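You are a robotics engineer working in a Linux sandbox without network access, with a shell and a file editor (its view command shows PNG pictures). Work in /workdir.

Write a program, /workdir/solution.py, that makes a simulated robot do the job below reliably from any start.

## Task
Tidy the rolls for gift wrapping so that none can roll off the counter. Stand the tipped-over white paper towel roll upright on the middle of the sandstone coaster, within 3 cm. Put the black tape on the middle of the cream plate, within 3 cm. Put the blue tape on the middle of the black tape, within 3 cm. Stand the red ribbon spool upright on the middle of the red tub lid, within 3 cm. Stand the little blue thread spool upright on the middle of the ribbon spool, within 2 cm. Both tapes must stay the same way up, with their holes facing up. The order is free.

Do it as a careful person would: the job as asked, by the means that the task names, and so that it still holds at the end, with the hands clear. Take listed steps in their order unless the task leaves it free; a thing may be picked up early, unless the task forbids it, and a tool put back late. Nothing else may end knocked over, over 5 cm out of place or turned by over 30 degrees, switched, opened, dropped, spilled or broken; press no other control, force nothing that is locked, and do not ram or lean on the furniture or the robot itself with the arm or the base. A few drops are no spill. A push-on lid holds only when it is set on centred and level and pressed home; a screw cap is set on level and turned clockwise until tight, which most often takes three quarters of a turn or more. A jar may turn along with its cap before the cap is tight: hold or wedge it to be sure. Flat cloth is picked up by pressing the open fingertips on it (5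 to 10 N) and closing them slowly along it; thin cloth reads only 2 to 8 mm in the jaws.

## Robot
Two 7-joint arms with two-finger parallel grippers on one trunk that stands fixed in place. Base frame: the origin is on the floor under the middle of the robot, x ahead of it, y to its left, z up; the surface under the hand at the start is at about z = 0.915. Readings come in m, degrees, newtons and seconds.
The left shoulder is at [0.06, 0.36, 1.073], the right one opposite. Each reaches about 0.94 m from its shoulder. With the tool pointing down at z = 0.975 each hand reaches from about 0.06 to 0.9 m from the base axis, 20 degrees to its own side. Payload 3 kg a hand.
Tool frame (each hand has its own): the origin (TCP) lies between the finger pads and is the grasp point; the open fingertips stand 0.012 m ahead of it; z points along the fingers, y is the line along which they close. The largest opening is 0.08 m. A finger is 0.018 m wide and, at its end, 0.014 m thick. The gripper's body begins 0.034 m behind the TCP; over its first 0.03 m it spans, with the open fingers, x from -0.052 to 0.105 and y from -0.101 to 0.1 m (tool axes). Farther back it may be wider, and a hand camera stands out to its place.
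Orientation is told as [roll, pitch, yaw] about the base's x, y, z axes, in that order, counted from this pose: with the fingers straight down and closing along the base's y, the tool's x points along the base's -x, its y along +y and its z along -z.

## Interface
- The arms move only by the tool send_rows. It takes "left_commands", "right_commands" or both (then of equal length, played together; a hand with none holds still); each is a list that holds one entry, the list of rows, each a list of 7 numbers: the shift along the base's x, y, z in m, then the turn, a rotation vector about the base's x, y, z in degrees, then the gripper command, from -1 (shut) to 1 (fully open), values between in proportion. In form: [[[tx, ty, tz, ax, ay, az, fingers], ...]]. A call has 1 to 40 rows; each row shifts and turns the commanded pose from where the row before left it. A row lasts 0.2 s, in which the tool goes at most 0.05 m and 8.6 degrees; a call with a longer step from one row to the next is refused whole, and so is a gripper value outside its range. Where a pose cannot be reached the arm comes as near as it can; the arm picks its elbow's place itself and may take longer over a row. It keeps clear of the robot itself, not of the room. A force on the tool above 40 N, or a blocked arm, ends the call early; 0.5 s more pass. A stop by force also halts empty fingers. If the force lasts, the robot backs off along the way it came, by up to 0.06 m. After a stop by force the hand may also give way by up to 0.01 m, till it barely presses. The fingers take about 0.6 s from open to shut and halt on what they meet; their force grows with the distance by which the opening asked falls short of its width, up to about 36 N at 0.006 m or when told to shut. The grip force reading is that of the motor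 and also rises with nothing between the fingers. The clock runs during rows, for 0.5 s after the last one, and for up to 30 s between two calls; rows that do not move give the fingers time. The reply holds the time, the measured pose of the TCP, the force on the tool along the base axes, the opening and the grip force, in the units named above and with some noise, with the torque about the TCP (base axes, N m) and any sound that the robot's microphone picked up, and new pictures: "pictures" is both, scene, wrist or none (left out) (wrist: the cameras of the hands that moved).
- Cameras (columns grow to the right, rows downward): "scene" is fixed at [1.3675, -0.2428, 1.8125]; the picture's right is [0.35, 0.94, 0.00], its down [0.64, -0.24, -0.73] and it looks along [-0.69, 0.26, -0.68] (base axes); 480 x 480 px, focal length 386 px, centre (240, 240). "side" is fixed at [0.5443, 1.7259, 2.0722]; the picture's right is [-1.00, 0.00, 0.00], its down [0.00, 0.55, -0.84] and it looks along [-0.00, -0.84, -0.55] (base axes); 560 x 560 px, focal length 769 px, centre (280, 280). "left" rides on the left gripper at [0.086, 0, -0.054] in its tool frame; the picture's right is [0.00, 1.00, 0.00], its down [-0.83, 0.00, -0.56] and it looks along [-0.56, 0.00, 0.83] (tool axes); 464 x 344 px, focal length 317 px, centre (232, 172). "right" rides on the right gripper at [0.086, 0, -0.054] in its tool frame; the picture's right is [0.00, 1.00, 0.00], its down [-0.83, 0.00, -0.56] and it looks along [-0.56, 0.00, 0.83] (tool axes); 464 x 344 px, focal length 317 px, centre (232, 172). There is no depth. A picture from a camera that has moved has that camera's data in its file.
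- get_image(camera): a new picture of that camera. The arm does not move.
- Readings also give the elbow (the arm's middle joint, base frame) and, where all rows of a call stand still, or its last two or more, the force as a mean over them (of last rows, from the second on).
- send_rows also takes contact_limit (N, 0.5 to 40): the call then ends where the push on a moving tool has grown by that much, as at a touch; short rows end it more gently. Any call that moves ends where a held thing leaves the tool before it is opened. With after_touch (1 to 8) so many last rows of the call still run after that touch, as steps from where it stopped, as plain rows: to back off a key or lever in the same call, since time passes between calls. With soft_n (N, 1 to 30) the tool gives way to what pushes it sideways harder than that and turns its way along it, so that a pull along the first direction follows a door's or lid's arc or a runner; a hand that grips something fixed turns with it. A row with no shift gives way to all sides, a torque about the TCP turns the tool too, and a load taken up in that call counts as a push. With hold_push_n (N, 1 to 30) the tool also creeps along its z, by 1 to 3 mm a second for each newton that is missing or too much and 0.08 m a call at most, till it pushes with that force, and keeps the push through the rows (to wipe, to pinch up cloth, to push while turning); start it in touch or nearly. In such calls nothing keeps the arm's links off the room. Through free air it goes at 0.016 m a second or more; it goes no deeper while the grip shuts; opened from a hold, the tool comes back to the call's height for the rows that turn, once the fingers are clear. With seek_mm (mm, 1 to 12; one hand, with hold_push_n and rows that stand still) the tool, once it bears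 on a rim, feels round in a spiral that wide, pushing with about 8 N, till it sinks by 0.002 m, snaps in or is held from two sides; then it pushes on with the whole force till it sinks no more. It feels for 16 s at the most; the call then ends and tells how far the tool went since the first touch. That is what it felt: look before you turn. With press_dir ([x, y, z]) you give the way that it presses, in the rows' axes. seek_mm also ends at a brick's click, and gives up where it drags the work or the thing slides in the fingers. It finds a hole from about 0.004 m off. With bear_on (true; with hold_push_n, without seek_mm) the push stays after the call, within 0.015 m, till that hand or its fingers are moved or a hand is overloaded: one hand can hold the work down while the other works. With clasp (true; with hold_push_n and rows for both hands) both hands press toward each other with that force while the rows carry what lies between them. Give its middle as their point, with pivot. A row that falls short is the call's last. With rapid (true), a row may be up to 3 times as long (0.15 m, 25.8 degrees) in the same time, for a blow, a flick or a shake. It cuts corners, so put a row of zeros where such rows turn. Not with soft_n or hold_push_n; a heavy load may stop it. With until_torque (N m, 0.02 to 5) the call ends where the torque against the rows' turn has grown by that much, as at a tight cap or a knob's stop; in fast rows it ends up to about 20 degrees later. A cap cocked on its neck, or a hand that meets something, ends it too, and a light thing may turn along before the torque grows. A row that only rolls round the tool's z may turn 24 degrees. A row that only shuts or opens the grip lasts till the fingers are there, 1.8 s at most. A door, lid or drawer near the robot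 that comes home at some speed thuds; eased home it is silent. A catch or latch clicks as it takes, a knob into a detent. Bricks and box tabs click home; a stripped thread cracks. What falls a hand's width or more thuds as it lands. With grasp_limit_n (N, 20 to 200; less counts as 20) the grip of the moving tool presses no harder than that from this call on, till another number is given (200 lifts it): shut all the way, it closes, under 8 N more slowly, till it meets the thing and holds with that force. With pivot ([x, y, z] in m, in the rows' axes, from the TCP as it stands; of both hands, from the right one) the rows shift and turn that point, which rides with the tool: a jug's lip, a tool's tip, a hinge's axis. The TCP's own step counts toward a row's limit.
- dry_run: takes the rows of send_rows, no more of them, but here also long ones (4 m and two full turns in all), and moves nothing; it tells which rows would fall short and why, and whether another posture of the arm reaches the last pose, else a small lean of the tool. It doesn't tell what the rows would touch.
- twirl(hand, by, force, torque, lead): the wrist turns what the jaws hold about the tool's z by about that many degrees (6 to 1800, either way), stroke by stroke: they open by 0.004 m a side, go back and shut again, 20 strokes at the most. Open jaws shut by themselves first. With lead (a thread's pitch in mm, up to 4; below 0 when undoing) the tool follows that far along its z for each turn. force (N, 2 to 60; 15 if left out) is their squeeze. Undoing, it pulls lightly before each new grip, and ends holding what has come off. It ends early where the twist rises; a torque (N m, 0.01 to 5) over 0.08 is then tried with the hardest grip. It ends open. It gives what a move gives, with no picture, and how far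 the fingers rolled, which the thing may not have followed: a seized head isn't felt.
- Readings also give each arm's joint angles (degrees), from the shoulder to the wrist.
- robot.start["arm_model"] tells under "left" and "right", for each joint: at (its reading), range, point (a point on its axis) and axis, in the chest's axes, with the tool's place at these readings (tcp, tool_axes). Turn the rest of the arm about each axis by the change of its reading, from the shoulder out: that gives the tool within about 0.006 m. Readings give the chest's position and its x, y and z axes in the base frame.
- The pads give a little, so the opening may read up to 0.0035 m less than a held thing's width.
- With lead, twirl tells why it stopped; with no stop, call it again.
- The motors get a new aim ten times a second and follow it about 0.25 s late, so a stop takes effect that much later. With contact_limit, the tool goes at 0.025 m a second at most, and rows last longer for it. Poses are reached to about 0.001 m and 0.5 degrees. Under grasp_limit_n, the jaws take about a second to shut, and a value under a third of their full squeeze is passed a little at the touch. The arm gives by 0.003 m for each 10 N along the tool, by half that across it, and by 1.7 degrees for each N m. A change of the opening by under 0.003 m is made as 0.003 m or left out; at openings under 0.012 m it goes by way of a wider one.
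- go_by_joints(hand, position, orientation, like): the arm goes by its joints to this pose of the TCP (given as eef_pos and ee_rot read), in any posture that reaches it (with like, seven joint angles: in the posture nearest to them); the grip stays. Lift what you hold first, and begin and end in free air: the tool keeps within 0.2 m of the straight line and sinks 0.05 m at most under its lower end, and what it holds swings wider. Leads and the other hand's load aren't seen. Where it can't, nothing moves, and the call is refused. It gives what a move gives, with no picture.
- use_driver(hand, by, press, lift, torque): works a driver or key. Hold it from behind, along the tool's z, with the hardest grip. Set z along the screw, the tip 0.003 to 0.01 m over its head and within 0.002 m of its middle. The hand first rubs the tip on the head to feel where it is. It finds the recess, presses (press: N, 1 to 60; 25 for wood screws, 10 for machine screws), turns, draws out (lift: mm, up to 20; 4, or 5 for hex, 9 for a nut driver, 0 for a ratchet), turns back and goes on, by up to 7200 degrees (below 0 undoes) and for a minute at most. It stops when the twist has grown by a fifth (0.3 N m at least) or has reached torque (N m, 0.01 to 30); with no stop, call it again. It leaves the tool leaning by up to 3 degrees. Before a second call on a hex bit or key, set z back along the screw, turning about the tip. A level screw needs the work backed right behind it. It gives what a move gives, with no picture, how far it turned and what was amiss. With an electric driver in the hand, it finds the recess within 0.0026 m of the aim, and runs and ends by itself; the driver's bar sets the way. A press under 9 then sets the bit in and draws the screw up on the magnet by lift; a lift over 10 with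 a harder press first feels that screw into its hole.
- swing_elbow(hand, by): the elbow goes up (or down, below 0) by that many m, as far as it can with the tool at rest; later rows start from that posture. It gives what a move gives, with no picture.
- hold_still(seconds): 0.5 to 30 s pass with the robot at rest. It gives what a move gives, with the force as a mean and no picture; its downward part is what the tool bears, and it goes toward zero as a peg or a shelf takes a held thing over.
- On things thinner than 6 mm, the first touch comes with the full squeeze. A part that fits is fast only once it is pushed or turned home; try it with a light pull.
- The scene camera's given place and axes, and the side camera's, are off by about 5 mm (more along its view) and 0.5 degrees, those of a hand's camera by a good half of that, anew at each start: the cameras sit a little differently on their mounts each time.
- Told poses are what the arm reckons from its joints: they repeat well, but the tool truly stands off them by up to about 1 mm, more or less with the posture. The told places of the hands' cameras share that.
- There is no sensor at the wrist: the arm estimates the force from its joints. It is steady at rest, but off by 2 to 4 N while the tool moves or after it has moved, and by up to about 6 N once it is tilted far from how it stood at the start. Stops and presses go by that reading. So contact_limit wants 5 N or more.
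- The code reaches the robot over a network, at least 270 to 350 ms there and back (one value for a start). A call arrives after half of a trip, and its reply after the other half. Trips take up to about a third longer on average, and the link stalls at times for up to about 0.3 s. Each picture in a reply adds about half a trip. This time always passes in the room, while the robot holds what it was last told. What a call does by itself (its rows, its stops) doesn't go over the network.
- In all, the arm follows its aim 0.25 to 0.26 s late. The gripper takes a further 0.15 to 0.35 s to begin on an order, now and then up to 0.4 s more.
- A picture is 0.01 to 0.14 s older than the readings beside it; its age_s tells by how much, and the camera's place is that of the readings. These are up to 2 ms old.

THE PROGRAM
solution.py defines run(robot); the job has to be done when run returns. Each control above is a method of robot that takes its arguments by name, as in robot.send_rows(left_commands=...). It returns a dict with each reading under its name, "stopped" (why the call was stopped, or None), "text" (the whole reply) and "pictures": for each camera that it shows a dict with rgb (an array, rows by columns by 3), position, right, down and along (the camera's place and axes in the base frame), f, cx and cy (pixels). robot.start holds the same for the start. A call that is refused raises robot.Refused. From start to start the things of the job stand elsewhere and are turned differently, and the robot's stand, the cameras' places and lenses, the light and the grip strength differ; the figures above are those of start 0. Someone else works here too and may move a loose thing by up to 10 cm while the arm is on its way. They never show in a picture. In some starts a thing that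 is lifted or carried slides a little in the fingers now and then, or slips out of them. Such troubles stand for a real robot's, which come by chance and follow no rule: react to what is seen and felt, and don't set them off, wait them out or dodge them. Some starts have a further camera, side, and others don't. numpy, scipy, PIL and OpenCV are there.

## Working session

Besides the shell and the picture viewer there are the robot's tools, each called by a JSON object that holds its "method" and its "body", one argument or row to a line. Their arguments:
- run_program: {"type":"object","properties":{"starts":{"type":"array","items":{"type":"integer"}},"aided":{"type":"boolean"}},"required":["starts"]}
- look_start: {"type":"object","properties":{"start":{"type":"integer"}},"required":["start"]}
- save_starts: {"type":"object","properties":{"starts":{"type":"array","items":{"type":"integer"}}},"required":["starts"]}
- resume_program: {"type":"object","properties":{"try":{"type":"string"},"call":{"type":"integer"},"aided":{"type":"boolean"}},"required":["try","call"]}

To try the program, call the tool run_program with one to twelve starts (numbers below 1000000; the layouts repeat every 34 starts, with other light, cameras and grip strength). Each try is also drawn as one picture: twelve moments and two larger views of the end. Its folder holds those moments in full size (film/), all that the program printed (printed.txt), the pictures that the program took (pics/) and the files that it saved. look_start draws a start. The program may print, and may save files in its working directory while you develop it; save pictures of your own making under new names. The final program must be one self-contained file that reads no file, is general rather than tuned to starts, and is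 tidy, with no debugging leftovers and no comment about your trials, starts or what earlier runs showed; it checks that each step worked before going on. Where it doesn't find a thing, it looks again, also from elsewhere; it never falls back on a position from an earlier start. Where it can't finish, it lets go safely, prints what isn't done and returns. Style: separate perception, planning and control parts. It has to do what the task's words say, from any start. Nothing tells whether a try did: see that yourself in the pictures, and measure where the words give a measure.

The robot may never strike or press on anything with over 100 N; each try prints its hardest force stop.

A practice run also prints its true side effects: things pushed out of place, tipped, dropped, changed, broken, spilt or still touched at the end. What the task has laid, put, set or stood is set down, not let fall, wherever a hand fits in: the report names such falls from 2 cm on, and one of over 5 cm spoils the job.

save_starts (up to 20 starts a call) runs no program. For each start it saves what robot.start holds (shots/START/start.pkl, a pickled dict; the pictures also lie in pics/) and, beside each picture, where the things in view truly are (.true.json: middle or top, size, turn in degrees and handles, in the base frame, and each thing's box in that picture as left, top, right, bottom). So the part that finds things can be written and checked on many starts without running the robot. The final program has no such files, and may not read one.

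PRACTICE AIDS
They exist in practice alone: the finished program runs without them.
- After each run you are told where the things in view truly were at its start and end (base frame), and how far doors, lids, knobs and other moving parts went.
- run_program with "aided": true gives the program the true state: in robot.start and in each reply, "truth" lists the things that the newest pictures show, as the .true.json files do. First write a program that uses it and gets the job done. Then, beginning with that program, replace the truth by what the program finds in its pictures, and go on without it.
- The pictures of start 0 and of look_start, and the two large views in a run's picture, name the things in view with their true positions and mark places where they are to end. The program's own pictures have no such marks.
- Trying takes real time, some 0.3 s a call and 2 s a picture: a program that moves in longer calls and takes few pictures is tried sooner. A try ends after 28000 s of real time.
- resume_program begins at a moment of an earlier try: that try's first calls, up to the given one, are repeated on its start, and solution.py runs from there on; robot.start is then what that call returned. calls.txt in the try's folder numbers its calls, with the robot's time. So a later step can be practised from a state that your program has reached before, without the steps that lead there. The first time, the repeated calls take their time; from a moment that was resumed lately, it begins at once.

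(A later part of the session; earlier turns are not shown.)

```bash
cd /workdir && ls && wc -l src/* && cat src/d_relief.py && cat gl_ev.py gl_m.py
```

```text
base.py
build.sh
dev.py
diag.py
e1.py
e2.py
e3.py
ed.py
ev_v0.pkl
final_020.py
final_030.py
final_036.py
gl
gl_ev.py
gl_m.py
gl_set.py
ih6.txt
ihnew.py
inject.py
inject2.py
inject3.py
kin0.py
mk_ih.py
o0.txt
o1.txt
pics
rel036.pkl
rp.py
runs
shots
sol.py
sol_old.py
solution.py
src
src_018
src_019
src_020
src_029
src_030
start0
sv.py
t1.py
t_all.py
t_all2.py
t_bar.py
t_blk.py
t_blk2.py
t_blk3.py
t_cal.py
t_cal2.py
t_carve.py
t_cf.py
t_cf2.py
t_cls.py
t_col.py
t_det.py
t_dist.py
t_gl.py
t_ih.py
t_ih2.py
t_ih3.py
t_ih4.py
t_ih5.py
t_ih6.py
t_ih7.py
t_ih8.py
t_ih9.py
t_inhand.py
t_lc.py
t_lean.py
t_lid.py
t_low.py
t_ly2.py
t_lying.py
t_mc.py
t_near.py
t_plan.py
t_q.py
t_re.py
t_re2.py
t_rel.py
t_rel2.py
t_roll.py
t_route.py
t_slip.py
t_sp.py
t_sp2.py
t_st.py
t_stick.py
t_top.py
t_top2.py
t_top3.py
t_v.py
t_wr.py
t_wr2.py
tl.py
top3.txt
truth.py
v.png
v0.png
v0.py
v1.png
v_a.png
viz.py
   87 src/a_common.py
  151 src/b_camera.py
  338 src/c_things.py
   78 src/d_relief.py
  220 src/d_sight.py
  131 src/e_arm.py
  433 src/f_plan.py
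  124 src/g_rig.py
  385 src/h_job.py
 1947 total


# ======================================================================================
# Perception: everything else that stands on the counter
# ======================================================================================

def disc(radius):
    return cv2.getStructuringElement(cv2.MORPH_ELLIPSE, (2 * radius + 1,) * 2)


def bare_counter(shots, grid):
    """For each shot, the cells in which it sees the same speckles as a shot from elsewhere."""
    flats, covers = zip(*(speckles(shot, grid, COUNTER_Z) for shot in shots))
    flats = [np.tanh(flat / (0.7 * flat[cover].std() + 1e-6)) for flat, cover in zip(flats, covers)]

    def around(image):
        return cv2.GaussianBlur(image, (0, 0), 2.5)
    strengths = [np.sqrt(around(flat * flat) + 0.02) for flat in flats]
    agreed = np.zeros((len(shots),) + grid.shape, np.uint8)
    for a, b in itertools.combinations(range(len(shots)), 2):
        if gap(shots[a].origin, shots[b].origin) > 0.11:
            same = (around(flats[a] * flats[b]) > 0.7 * strengths[a] * strengths[b]) & covers[a] & covers[b]
            agreed[[a, b]] |= cv2.morphologyEx(same.astype(np.uint8), cv2.MORPH_OPEN, disc(4))
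    for mask in agreed:
        _, labels, stats, _ = cv2.connectedComponentsWithStats(mask)
        mask[stats[labels, cv2.CC_STAT_AREA] * grid.cell ** 2 < 0.007] = 0
    return agreed


def footprint(things, grid):
    covered = np.zeros(grid.shape, np.uint8)
    for thing in things:
        corners = np.round(grid.index(thing.rims(0.01))[:, ::-1]).astype(np.int32)
        cv2.fillConvexPoly(covered, cv2.convexHull(corners), 1)
    return covered > 0


def flat_paper(shots, grid, roll):
    """The cells that look white from nearly everywhere and adjoin the roll's cells."""
    white = sum(shot.from_above(shot.colours['white'] * shot.usable, grid, COUNTER_Z) > 128
                for shot in shots)
    views = sum(shot.from_above(shot.usable * np.uint8(255), grid, COUNTER_Z) > 128 for shot in shots)
    return ndimage.binary_propagation(roll, mask=(white >= 3) & (white >= 0.6 * views))


class Relief:
    """How high things may stand on each cell, apart from the things of the job.

    The room along a ray that ends on bare counter is empty. All that is left over counts as
    taken, so that clear glass is kept clear of as well.
    """
    TALLEST = 0.30

    def __init__(self, shots, things):
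        fine, self.grid = Grid(0.003), Grid(0.01)
        rises = np.arange(0, self.TALLEST, 0.01, dtype=np.float32)
        empty = np.zeros((len(rises),) + self.grid.shape, bool)
        for shot, mask in zip(shots, bare_counter(shots, fine)):
            ends = shot.into_picture(cv2.erode(mask, disc(2)) * np.uint8(255), fine, COUNTER_Z)
            empty |= np.array([shot.from_above(ends, self.grid, COUNTER_Z + rise) > 200 for rise in rises])

        known = footprint(things, self.grid)
        paper = flat_paper([shot for shot in shots if shot.camera in HANDS], self.grid,
                           footprint([thing for thing in things if thing.kind is ROLL], self.grid))
        self.counter = (empty[0] | known) & ~paper
        front = int(np.percentile(self.counter.argmax(axis=0)[self.counter.any(axis=0)], 40))
        self.front = self.grid.place((front, 0))[0]
        unknown = ~ndimage.binary_dilation(known | paper)
        unknown[:front + 3] = False

        # Columns that reach down to the counter, then what overhangs round them.
        columns = np.where(empty.any(axis=0), rises[empty.argmax(axis=0)], rises[-1]) * unknown
        columns = cv2.morphologyEx(columns, cv2.MORPH_OPEN, disc(2))
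        taken = ~empty & (rises[:, None, None] < cv2.dilate(columns, disc(5)))
        heights = (taken * (rises[:, None, None] + 0.01)).max(axis=0) * ~known
        # Slanting rays leave a pointed roof over each tall thing, which is cut down.
        self.heights = np.maximum(cv2.morphologyEx(heights, cv2.MORPH_OPEN, disc(4)),
                                  heights - np.clip(heights - 0.11, 0, 0.05))
"""Evaluate a relief variant on the survey set: how well the glasses are covered, and false clutter."""
from rp import *
from multiprocessing import Pool
import importlib
GL={'A':((-0.219,-0.010),0.045,0.148),'B':((-0.099,-0.242),0.042,0.172),'C':((-0.464,-0.307),0.042,0.172),'D':((-0.329,-0.377),0.035,0.158)}
def measure(R,roll,things):
    C=Clutter(R); out=[]
    a=np.linspace(0,2*np.pi,16,endpoint=False)
    for o,rad,h in GL.values():
        rim=np.c_[roll[0]+o[0]+rad*np.cos(a),roll[1]+o[1]+rad*np.sin(a),np.full(16,COUNTER_Z+h)]
        out.append(C.distance(rim).max()*1000)
    P=R.grid.place(np.moveaxis(np.indices(R.grid.shape),0,-1))-roll[:2]
    free=(P[...,0]>-0.47)&(P[...,0]<-0.28)&(P[...,1]>-0.17)&(P[...,1]<1.0)
    free|=(P[...,0]>-0.3)&(P[...,0]<-0.12)&(P[...,1]>0.09)&(P[...,1]<0.28)|(P[...,0]>-0.12)&(P[...,0]<0.1)&(P[...,1]>-0.12)&(P[...,1]<0.12)
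    for t in things:
        if t.kind is LID: free&=np.hypot(*np.moveaxis(P+roll[:2]-t.centre[:2],-1,0))>0.16
    return out+[(R.heights[free]>0.02).sum(),np.median(R.heights[np.hypot(P[...,0]+0.219,P[...,1]+0.01)<0.025])*1000]
def one(f):
    shots,things,roll=pickle.load(open(f,'rb'))
    R=(importlib.import_module(sys.argv[1]).Relief)(shots,things)
    return measure(R,roll,things),R.heights.astype(np.float16),roll
if __name__=='__main__':
    fs=sorted(glob.glob('gl/*.pkl'))
    with Pool(2) as p: res=p.map(one,fs,1)
    pickle.dump((fs,res),open(f'ev_{sys.argv[1]}.pkl','wb'))
    M=np.array([r[0] for r in res])
    for k,n in enumerate(list(GL)+['false','Aheight']):
        o=np.argsort(-M[:,k]); print(n,np.percentile(M[:,k],[0,10,50,90,100]).round(),[(fs[i][3:-4].replace('_start','/'),int(M[i,k])) for i in o[:6]])
from gl_ev import *
def big(mask,grid,area=0.007):
    _, labels, stats, _ = cv2.connectedComponentsWithStats(mask)
    return mask*(stats[labels, cv2.CC_STAT_AREA] * grid.cell ** 2 >= area).astype(np.uint8)
def one(f):
    shots,things,roll=pickle.load(open(f,'rb')); grid=Grid(0.003); g=Grid(0.01)
    flats, covers = zip(*(speckles(shot, grid, COUNTER_Z) for shot in shots))
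    flats = [np.tanh(flat / (0.7 * flat[cover].std() + 1e-6)) for flat, cover in zip(flats, covers)]
    around=lambda im: cv2.GaussianBlur(im,(0,0),2.5)
    st=[np.sqrt(around(f*f)+0.02) for f in flats]
    C={(a,b):around(flats[a]*flats[b])/(st[a]*st[b])*(covers[a]&covers[b]) for a,b in itertools.combinations(range(len(shots)),2) if gap(shots[a].origin,shots[b].origin)>0.11}
    out={}
    for thr in (0.6,0.7,0.76):
        same={k:cv2.morphologyEx((c>thr).astype(np.uint8),cv2.MORPH_OPEN,disc(4)) for k,c in C.items()}
        for v in ('now','two','pair','pair3'):
            ag=np.zeros((len(shots),)+grid.shape,np.uint8)
            for (a,b),m in same.items(): ag[[a,b]]|=big(m,grid,0.007 if v=='pair' else 0.003) if v.startswith('pair') else m
            ag=np.array([big(m,grid) for m in ag])
            if v=='two': ag=ag*(ag.sum(0)>=2).astype(np.uint8)
            bare=cv2.resize(np.max([cv2.erode(m,disc(2)) for m in ag],axis=0),None,fx=1,fy=1)
            D=cv2.distanceTransform(1-bare,cv2.DIST_L2,5)*3
            row=[]
            for o,_,_ in list(GL.values()):
                i=np.round(grid.index(roll[:2]+o)).astype(int); row.append(D[i[0]-5:i[0]+6,i[1]-5:i[1]+6].max())
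            out[thr,v]=row+[bare.sum()*9e-6*1000]
    return out
if __name__=='__main__':
    fs=sorted(glob.glob('gl/*.pkl'))
    with Pool(2) as p: res=p.map(one,fs,1)
    for k in res[0]:
        M=np.array([r[k] for r in res]); print(k,'A',np.sort(M[:,0])[[0,1,2,10,57]].round(),'B',np.sort(M[:,1])[[0,1,2,10,57]].round(),'D',np.sort(M[:,3])[[0,1,10]].round(),'bare',np.percentile(M[:,4],[0,10,50]).round())
```

```bash
cd /workdir && sed -i "s/for o,_,_ in list(GL.values()):/for o,_,_ in list(GL.values())[:3]:/; s/,'D',np.sort(M\[:,3\])\[\[0,1,10\]\].round(),'bare',np.percentile(M\[:,4\]/,'bare',np.percentile(M[:,3]/" gl_m.py && sed -i 's/row.append(D\[i\[0\]-5:i\[0\]+6,i\[1\]-5:i\[1\]+6\].max())/w=D[max(i[0]-5,0):max(i[0]+6,0),max(i[1]-5,0):max(i[1]+6,0)]; row.append(w.max() if w.size else 999)/' gl_m.py && time python gl_m.py
```

```text
(0.6, 'now') A [10. 12. 13. 15. 29.] B [17. 18. 19. 28. 35.] bare [849. 872. 923.]
(0.6, 'two') A [10. 13. 13. 21. 29.] B [17. 18. 20. 28. 35.] bare [841. 869. 921.]
(0.6, 'pair') A [16. 19. 19. 24. 29.] B [17. 18. 20. 28. 35.] bare [841. 865. 918.]
(0.6, 'pair3') A [13. 13. 15. 24. 29.] B [17. 18. 19. 28. 35.] bare [845. 868. 920.]
(0.7, 'now') A [19. 25. 28. 29. 33.] B [22. 23. 28. 34. 38.] bare [798. 821. 873.]
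(0.7, 'two') A [25. 28. 28. 30. 34.] B [22. 23. 28. 34. 39.] bare [794. 817. 873.]
(0.7, 'pair') A [25. 28. 28. 30. 34.] B [22. 23. 28. 34. 39.] bare [790. 814. 869.]
(0.7, 'pair3') A [25. 28. 28. 30. 33.] B [22. 23. 28. 34. 39.] bare [794. 816. 873.]
(0.76, 'now') A [23. 29. 31. 32. 36.] B [26. 31. 31. 36. 41.] bare [760. 779. 833.]
(0.76, 'two') A [29. 31. 31. 32. 36.] B [26. 31. 31. 36. 41.] bare [754. 777. 831.]
(0.76, 'pair') A [29. 31. 31. 32. 36.] B [26. 31. 31. 37. 41.] bare [753. 777. 829.]
(0.76, 'pair3') A [29. 31. 31. 32. 36.] B [26. 31. 31. 37. 41.] bare [758. 779. 830.]
real	1m42.710s
user	2m30.881s
sys	0m2.511s
```

```bash
cd /workdir && cat src/h_job.py
```

```text
# ======================================================================================
# The job
# ======================================================================================

@dataclass(frozen=True)
class Step:
    kind: Kind
    base: Kind
    tolerance: float

    def __str__(self):
        return f'the {self.kind.name} upright on the middle of the {self.base.name}'


PILES = ((Step(BLACK_TAPE, PLATE, 0.03), Step(BLUE_TAPE, BLACK_TAPE, 0.03)),
         (Step(RIBBON, LID, 0.03), Step(THREAD, RIBBON, 0.02)),
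         (Step(ROLL, COASTER, 0.03),))
STEPS = sum(PILES, ())
ATTEMPTS = 8

# Poses (x, y, z, pitch, yaw) of the left hand; the right hand takes their mirror images.
SURVEY = ((0.44, 0.21, 1.40, 20, -10), (0.43, 0.58, 1.40, 20, 0), (0.58, 0.64, 1.36, 15, -65),
          (0.77, 0.58, 1.34, 38, -145), (0.79, 0.28, 1.35, 38, -172), (0.60, 0.42, 1.36, 10, -110),
          (0.56, 0.22, 1.36, 5, -30))
REST = (0.40, 0.52, 1.36, 10, 0)
COUNTER_MIDDLE, COUNTER_EXTENT = np.array([0.62, 0., COUNTER_Z]), (0.42, 0.8)


def mirrored(hand, x, y, z, pitch, yaw):
    return Pose.from_reading([x, SIDE[hand] * y, z], [0, pitch, SIDE[hand] * yaw])


class Job:
    """Ties perception, planning and control together."""

    def __init__(self, robot):
        self.rig = Rig(robot)
        self.cameras, self.scene = Cameras(self.rig), Scene(self.rig)
        self.things, self.lost = self.scene.things, self.scene.lost
        self.planner, self.dropped = None, set()

    # ---- Looking -----------------------------------------------------------------------

    def sweep(self, take):
        """Shots of the whole counter, taken with both hands well above everything on it."""
        self.rig.move_both({hand: self.rig.pose(hand).at_height(1.35) for hand in HANDS})
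        shots = []
        for pose in SURVEY:
            self.rig.move_both({hand: mirrored(hand, *pose) for hand in HANDS})
            shots += [take(hand) for hand in HANDS]
        self.rig.move_both({hand: mirrored(hand, *REST) for hand in HANDS})
        for hand in HANDS:
            self.rig.raise_elbow(hand)
        return shots + [take(camera) for camera in self.cameras.fixed]

    def survey(self):
        shots = self.cameras.calibrated(self.sweep(self.cameras.raw))
        from_hands = [shot for shot in shots if shot.camera in HANDS]
        for kind in (PLATE, COASTER, LID) + MOVABLE:
            self.scene.find(kind, from_hands, COUNTER_MIDDLE, COUNTER_EXTENT)
        self.planner = Planner(self.rig, Clutter(Relief(shots, self.things.values())), self.things)

    def turn_to(self, target, hands=HANDS, seen_from=()):
        """Point the camera of the nearer of these hands at the target. Returns that hand, in a list."""
        for hand in sorted(hands, key=lambda hand: -SIDE[hand] * target.centre[1]):
            pose = self.planner.viewpoint(hand, target, seen_from)
            if pose:
                self.go(hand, pose)
                return [hand]
        return []

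    def find_again(self, kind):
        """Look for a thing from several sides of where it should be, and then everywhere."""
        shots, found = [], None
        if kind in self.things:
            spot = self.things[kind]
            for extent in (None, 0.16, 0.32):
                shots += self.cameras.take(self.turn_to(spot, seen_from=[shot.origin for shot in shots]))
                if extent and (found := self.scene.find(kind, shots, spot.centre, extent)):
                    break
        if not found:
            self.rest()
            shots += self.sweep(self.cameras.take_one)
            if not self.scene.find(kind, shots, COUNTER_MIDDLE, COUNTER_EXTENT):
                raise Setback(f'the {kind.name} is nowhere to be seen')
        self.scene.look_closely(kind, shots)

    def sight(self, kind, cameras):
        """Where a thing is now, or None. If it has moved, it is followed for as long as it still does."""
        misses = 0
        for _ in range(8):
            before = self.things[kind]
            seen = self.scene.track(kind, self.cameras.take(cameras))
            misses += not seen
            if misses > 1 or seen and gap(seen.centre, before.centre) < 0.006:
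                break
        return seen

    def still_at(self, base, seat, tolerance, watcher):
        """Whether the base under a load is where it was. If it is hidden, the free hand looks again."""
        seen = self.sight(base, self.cameras.names)
        if not seen:
            self.turn_to(self.things[base], [watcher], [self.rig.pose(watcher).to_base(CAMERA_PLACE)])
            seen = self.sight(base, self.cameras.names)
        if not seen:
            raise Setback(f'the {base.name} is not where it was')
        return gap(seen.seat, seat) < tolerance

    # ---- Moving ------------------------------------------------------------------------

    def go(self, hand, pose):
        cost, waypoints, _ = self.planner.route(hand, pose, FULL_OPENING)
        if cost > BARRED:
            raise Setback(f'the {hand} hand has no clear way')
        self.rig.move(hand, waypoints)

    def rest(self, hands=HANDS):
        for hand in sorted(hands, key=lambda hand: -self.rig.pose(hand).p[2]):
            pose = mirrored(hand, *REST)
            if np.linalg.norm(self.rig.pose(hand).p - pose.p) > 0.02:
                self.rig.move(hand, self.planner.route(hand, pose, FULL_OPENING)[1])
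                self.rig.raise_elbow(hand)

    def approach(self, hand, kind, grasp):
        """Come up to a thing while watching it. Returns the grasp as last aimed; None if it has moved."""
        planned = self.things[kind]
        self.rig.jaws[hand] = clear_opening(kind)
        self.go(hand, grasp.back(grasp.look_from))
        for distance in (grasp.pause_at, grasp.pause_at - 0.008):
            seen = self.sight(kind, [hand] + self.cameras.fixed * (kind is ROLL))
            aimed = grasp.following(planned, seen or planned)
            shift, swing = grasp.pose.step_to(aimed.pose)
            if not seen or np.linalg.norm(shift) > 0.015 or np.linalg.norm(swing) > 8:
                return None
            self.rig.move(hand, [aimed.back(distance)], self.rig.CAREFUL)
        return aimed

    def grip(self, hand, kind, pose):
        """Go in and shut the jaws. Returns whether they hold the thing."""
        rig = self.rig
        if not rig.ease_in(hand, pose):
            return False
        rig.set_jaws(hand, 0.)
        if rig.fits(hand, self.things[kind].into_tool(rig.pose(hand))):
            return True
        rig.set_jaws(hand, clear_opening(kind))
        return False

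    def pick(self, hand, kind, grasp):
        """Take a thing and lift it. After a miss it is looked for again, and taken in another way."""
        rig, place = self.rig, self.things[kind].centre
        aimed = self.approach(hand, kind, grasp)
        if not (aimed and self.grip(hand, kind, aimed.pose)):
            self.lost.add(kind)
            self.planner.failed_grasps.append((place, grasp.pose))
            rig.move(hand, [(aimed or grasp).back(grasp.look_from)], rig.CAREFUL)
            raise Setback(f'the {kind.name} is not {"between the jaws" if aimed else "where it was"}')
        rig.loads[hand] = self.things.pop(kind).into_tool(rig.pose(hand))
        rig.move(hand, [aimed.lifted()], rig.CAREFUL)

    def draw_out(self, thing):
        """Hook a tape by its hole and draw it into the open. Returns False if there is no way."""
        way = self.planner.way_out(thing)
        if not way:
            return False
        rig, (hand, (above, inside, out, _)) = self.rig, way
        rig.jaws[hand] = 0.
        self.go(hand, above)
        self.lost.add(thing.kind)
        for _ in range(3 if rig.ease_in(hand, inside) else 0):
            if rig.ease_in(hand, out):
                break
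        rig.move(hand, [backed(rig.pose(hand), 0.06)], rig.CAREFUL)
        rig.set_jaws(hand, FULL_OPENING)
        return True

    def has_slid(self, hand, goal, seat):
        """Whether the roll has slid down in the jaws, so that it stands before the hand is at the goal."""
        rig = self.rig
        if not rig.touch(hand, goal):
            return False
        rig.loads[hand] = rig.held(hand).resting_at(seat[2]).into_tool(rig.pose(hand))
        rig.move(hand, [rig.pose(hand).shifted(UP * LIFT)], rig.CAREFUL)
        return True

    def has_turned(self, hand, seat):
        """Whether the roll is seen to have turned in the jaws. Let go aslant, it would fall over."""
        rig, load = self.rig, self.rig.loads[hand]
        self.turn_to(Thing(COASTER, seat), [other(hand)])
        shots = self.cameras.take(self.cameras.names)
        rig.loads[hand] = seen_in_jaws(shots, rig.pose(hand), load, rig.opening(hand))
        return rig.loads[hand].axis @ load.axis < np.cos(np.radians(4))

    def carry(self, hand, seat, as_it_is=False):
        """Bring the load to a little above the seat. Returns False if there is no way."""
        for _ in range(4):
            self.rest([other(hand)])
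            cost, _, waypoints = self.planner.best_release(hand, seat, as_it_is)
            if cost > BARRED:
                return False
            if as_it_is or self.rig.loads[hand].kind is not ROLL:
                self.rig.move(hand, waypoints)
                return True
            self.rig.move(hand, waypoints[:-1])
            if not (self.has_slid(hand, waypoints[-1], seat) or self.has_turned(hand, seat)):
                return True
        return False

    def over(self, hand, seat, height):
        """The hand's pose with the load at this height over the seat."""
        return rested_on(self.rig.pose(hand), self.rig.loads[hand], seat).shifted(UP * height)

    def line_up(self, hand, base):
        """Bring the load close over the middle of the base, wherever that is by then."""
        for tolerance in (0.01, 0.013, 0.016, 0.019):
            seat = self.things[base].seat
            if not self.carry(hand, seat):
                raise Setback(f'the {base.name} cannot be reached with this grasp')
            self.turn_to(self.things[base], [other(hand)])
            if self.still_at(base, seat, tolerance, other(hand)):
                self.rig.feel(hand, self.over(hand, seat, 0.018), 6)
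                if self.still_at(base, seat, tolerance, other(hand)):
                    return seat
                self.rig.move(hand, [self.over(hand, seat, LIFT)], self.rig.CAREFUL)
        raise Setback(f'the {base.name} keeps moving')

    def set_down(self, hand, seat):
        """Lower the load until it is felt to stand, let go and draw back."""
        rig, load, down = self.rig, self.rig.loads[hand], self.over(hand, seat, 0)
        if not rig.touch(hand, down.shifted(-UP * 0.016), down.p[2]):
            rig.move(hand, [down.shifted(UP * LIFT)], rig.CAREFUL)
            raise Setback(f'nothing was felt under the {load.kind.name}')
        self.dropped.discard(load.kind)
        self.let_go(hand, load.out_of_tool(down))

    def let_go(self, hand, thing):
        """Open the jaws on the thing, which is then in doubt until it is seen, and draw back."""
        rig, kind = self.rig, thing.kind
        rig.loads[hand], self.things[kind] = None, thing
        self.lost.add(kind)
        rig.set_jaws(hand, clear_opening(kind))
        for by in (0.014, 0.046):
            rig.move(hand, [backed(rig.pose(hand), by)], rig.CAREFUL)
        if farther := self.planner.retreat(hand, 0.06):
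            rig.move(hand, [farther], rig.LADEN)

    def spare_places(self, thing, near):
        """Pairs of a spot on the open counter and whether a lying thing is to stay lying there."""
        spots = self.planner.free_spots(thing.kind, near)
        return [(spot, as_it_is) for as_it_is in (False, True)[:1 + (thing.lean > 55)] for spot in spots]

    def put_aside(self, hand, places=None):
        held = self.rig.held(hand)
        for spot, as_it_is in places or self.spare_places(held, held.centre):
            if self.carry(hand, spot, as_it_is):
                return self.set_down(hand, spot)
        raise Setback(f'there is no room for the {held.kind.name}')

    def lower_anywhere(self, hand):
        """Lower the load where it is until it is felt to rest on something."""
        held = self.rig.held(hand)
        down = self.over(hand, np.r_[held.centre[:2], COUNTER_Z], 0)
        if not self.rig.touch(hand, down):
            self.rig.touch(hand, down.at_height(COUNTER_Z))
        self.dropped.add(held.kind)
        self.let_go(hand, self.rig.held(hand))

    def give_up_load(self, hand):
        """Open a hand whose load is gone. What fell has to be set down properly, wherever it landed."""
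        held = self.rig.held(hand)
        self.dropped.add(held.kind)
        self.let_go(hand, held.resting_at(self.planner.floor_under(held)))

    def free_hands(self):
        """Leave no hand holding anything, nor shut after its load has slipped out."""
        for hand, way in itertools.product(HANDS, (self.put_aside, self.lower_anywhere, self.give_up_load)):
            if self.rig.loads[hand]:
                self.rig.set_jaws(hand, 0.)
                self.guarded(self.give_up_load if self.rig.is_empty(hand) else way, hand)

    # ---- Deciding ----------------------------------------------------------------------

    def guarded(self, action, *arguments):
        """Run an action. Whatever goes wrong in it is told, and the job goes on from there."""
        try:
            action(*arguments)
        except Exception as trouble:
            print(f'{self.rig.reading["time_s"]:.0f} s: {trouble}')

    def done(self, step):
        thing, base = self.things.get(step.kind), self.things.get(step.base)
        return bool(thing and base and not self.lost & {step.kind, step.base} and thing.lean < 10
                    and rests_on(thing, base) and gap(thing.centre, base.centre) < 0.7 * step.tolerance)

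    def in_the_way(self, step):
        """A thing that has to go first, because it lies on the one to be moved or on its place."""
        seat = self.things[step.base].seat
        goal = Thing(step.kind, seat + UP * step.kind.height / 2)
        others = [thing for kind, thing in self.things.items()
                  if kind in MOVABLE and kind not in (step.kind, step.base)]
        blocking = self.scene.pile_on(self.things[step.kind]) + [
            thing for thing in others if thing.centre[2] > seat[2]
            and distance_from(goal, np.r_[thing.rims(), [thing.centre]]).min() < 0]
        return max(blocking, key=lambda thing: thing.centre[2], default=None)

    def move_aside(self, thing, toward):
        for place in self.spare_places(thing, toward):
            plan = self.planner.transfer(thing, *place)
            if plan:
                self.pick(plan.hand, thing.kind, plan.grasp)
                return self.put_aside(plan.hand, [place])
        self.lost.add(thing.kind)
        if not self.draw_out(thing):
            raise Setback(f'there is no way to move the {thing.kind.name}')

    def attempt(self, step):
        """Carry out a step, or else move the thing that hinders it."""
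        for kind in (step.base, step.kind):
            if kind in self.lost:
                self.find_again(kind)
        if self.done(step) and step.kind not in self.dropped:
            return
        thing, base = self.things[step.kind], self.things[step.base]
        self.rest()
        blocker = self.in_the_way(step)
        if blocker:
            return self.move_aside(blocker, blocker.centre)
        plan = self.planner.transfer(thing, base.seat)
        if not plan:
            return self.move_aside(thing, (thing.centre + base.centre) / 2)
        if plan.grasp.cost > TIGHT and self.draw_out(thing):
            return
        easier, spot = self.planner.stopover(thing, base.seat, plan)
        if easier:
            self.pick(easier.hand, step.kind, easier.grasp)
            return self.put_aside(easier.hand, [(spot, False)])
        self.pick(plan.hand, step.kind, plan.grasp)
        self.set_down(plan.hand, self.line_up(plan.hand, step.base))
        self.scene.confirm(step.kind, self.cameras.take(HANDS))

    def inspect(self):
        """Look at each finished pile once more, from the top down."""
        self.rest()
        for pile in PILES:
            steps = [step for step in pile if self.done(step)]
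            if not steps:
                continue
            shots = self.cameras.take(self.turn_to(self.things[steps[-1].kind]) + self.cameras.fixed)
            for step in steps:
                if step.kind.radius < 0.9 * step.base.radius:
                    self.scene.track(step.base, shots)
            self.scene.confirm(steps[-1].kind, shots)
        self.rest()

    def next_step(self, tries):
        """The first step that is not done, unless it or the one that it builds on was given up."""
        for pile in PILES:
            step = next((step for step in pile if not self.done(step)
                         or step.kind in self.dropped and tries[step] < ATTEMPTS / 2), None)
            if step and tries[step] < ATTEMPTS:
                return step
        return None

    def work(self):
        """Go on until a last look at the piles leaves nothing that can still be done."""
        self.survey()
        tries, inspected = dict.fromkeys(STEPS, 0), False
        while (step := self.next_step(tries)) or not inspected:
            inspected = step is None
            if step:
                tries[step] += 1
                self.guarded(self.attempt, step)
            else:
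                self.guarded(self.inspect)
            self.free_hands()
        self.guarded(self.rest)


def run(robot):
    job = Job(robot)
    job.guarded(job.work)
    for step in STEPS:
        print(f'{"Done" if job.done(step) else "NOT done"}: {step}')
```

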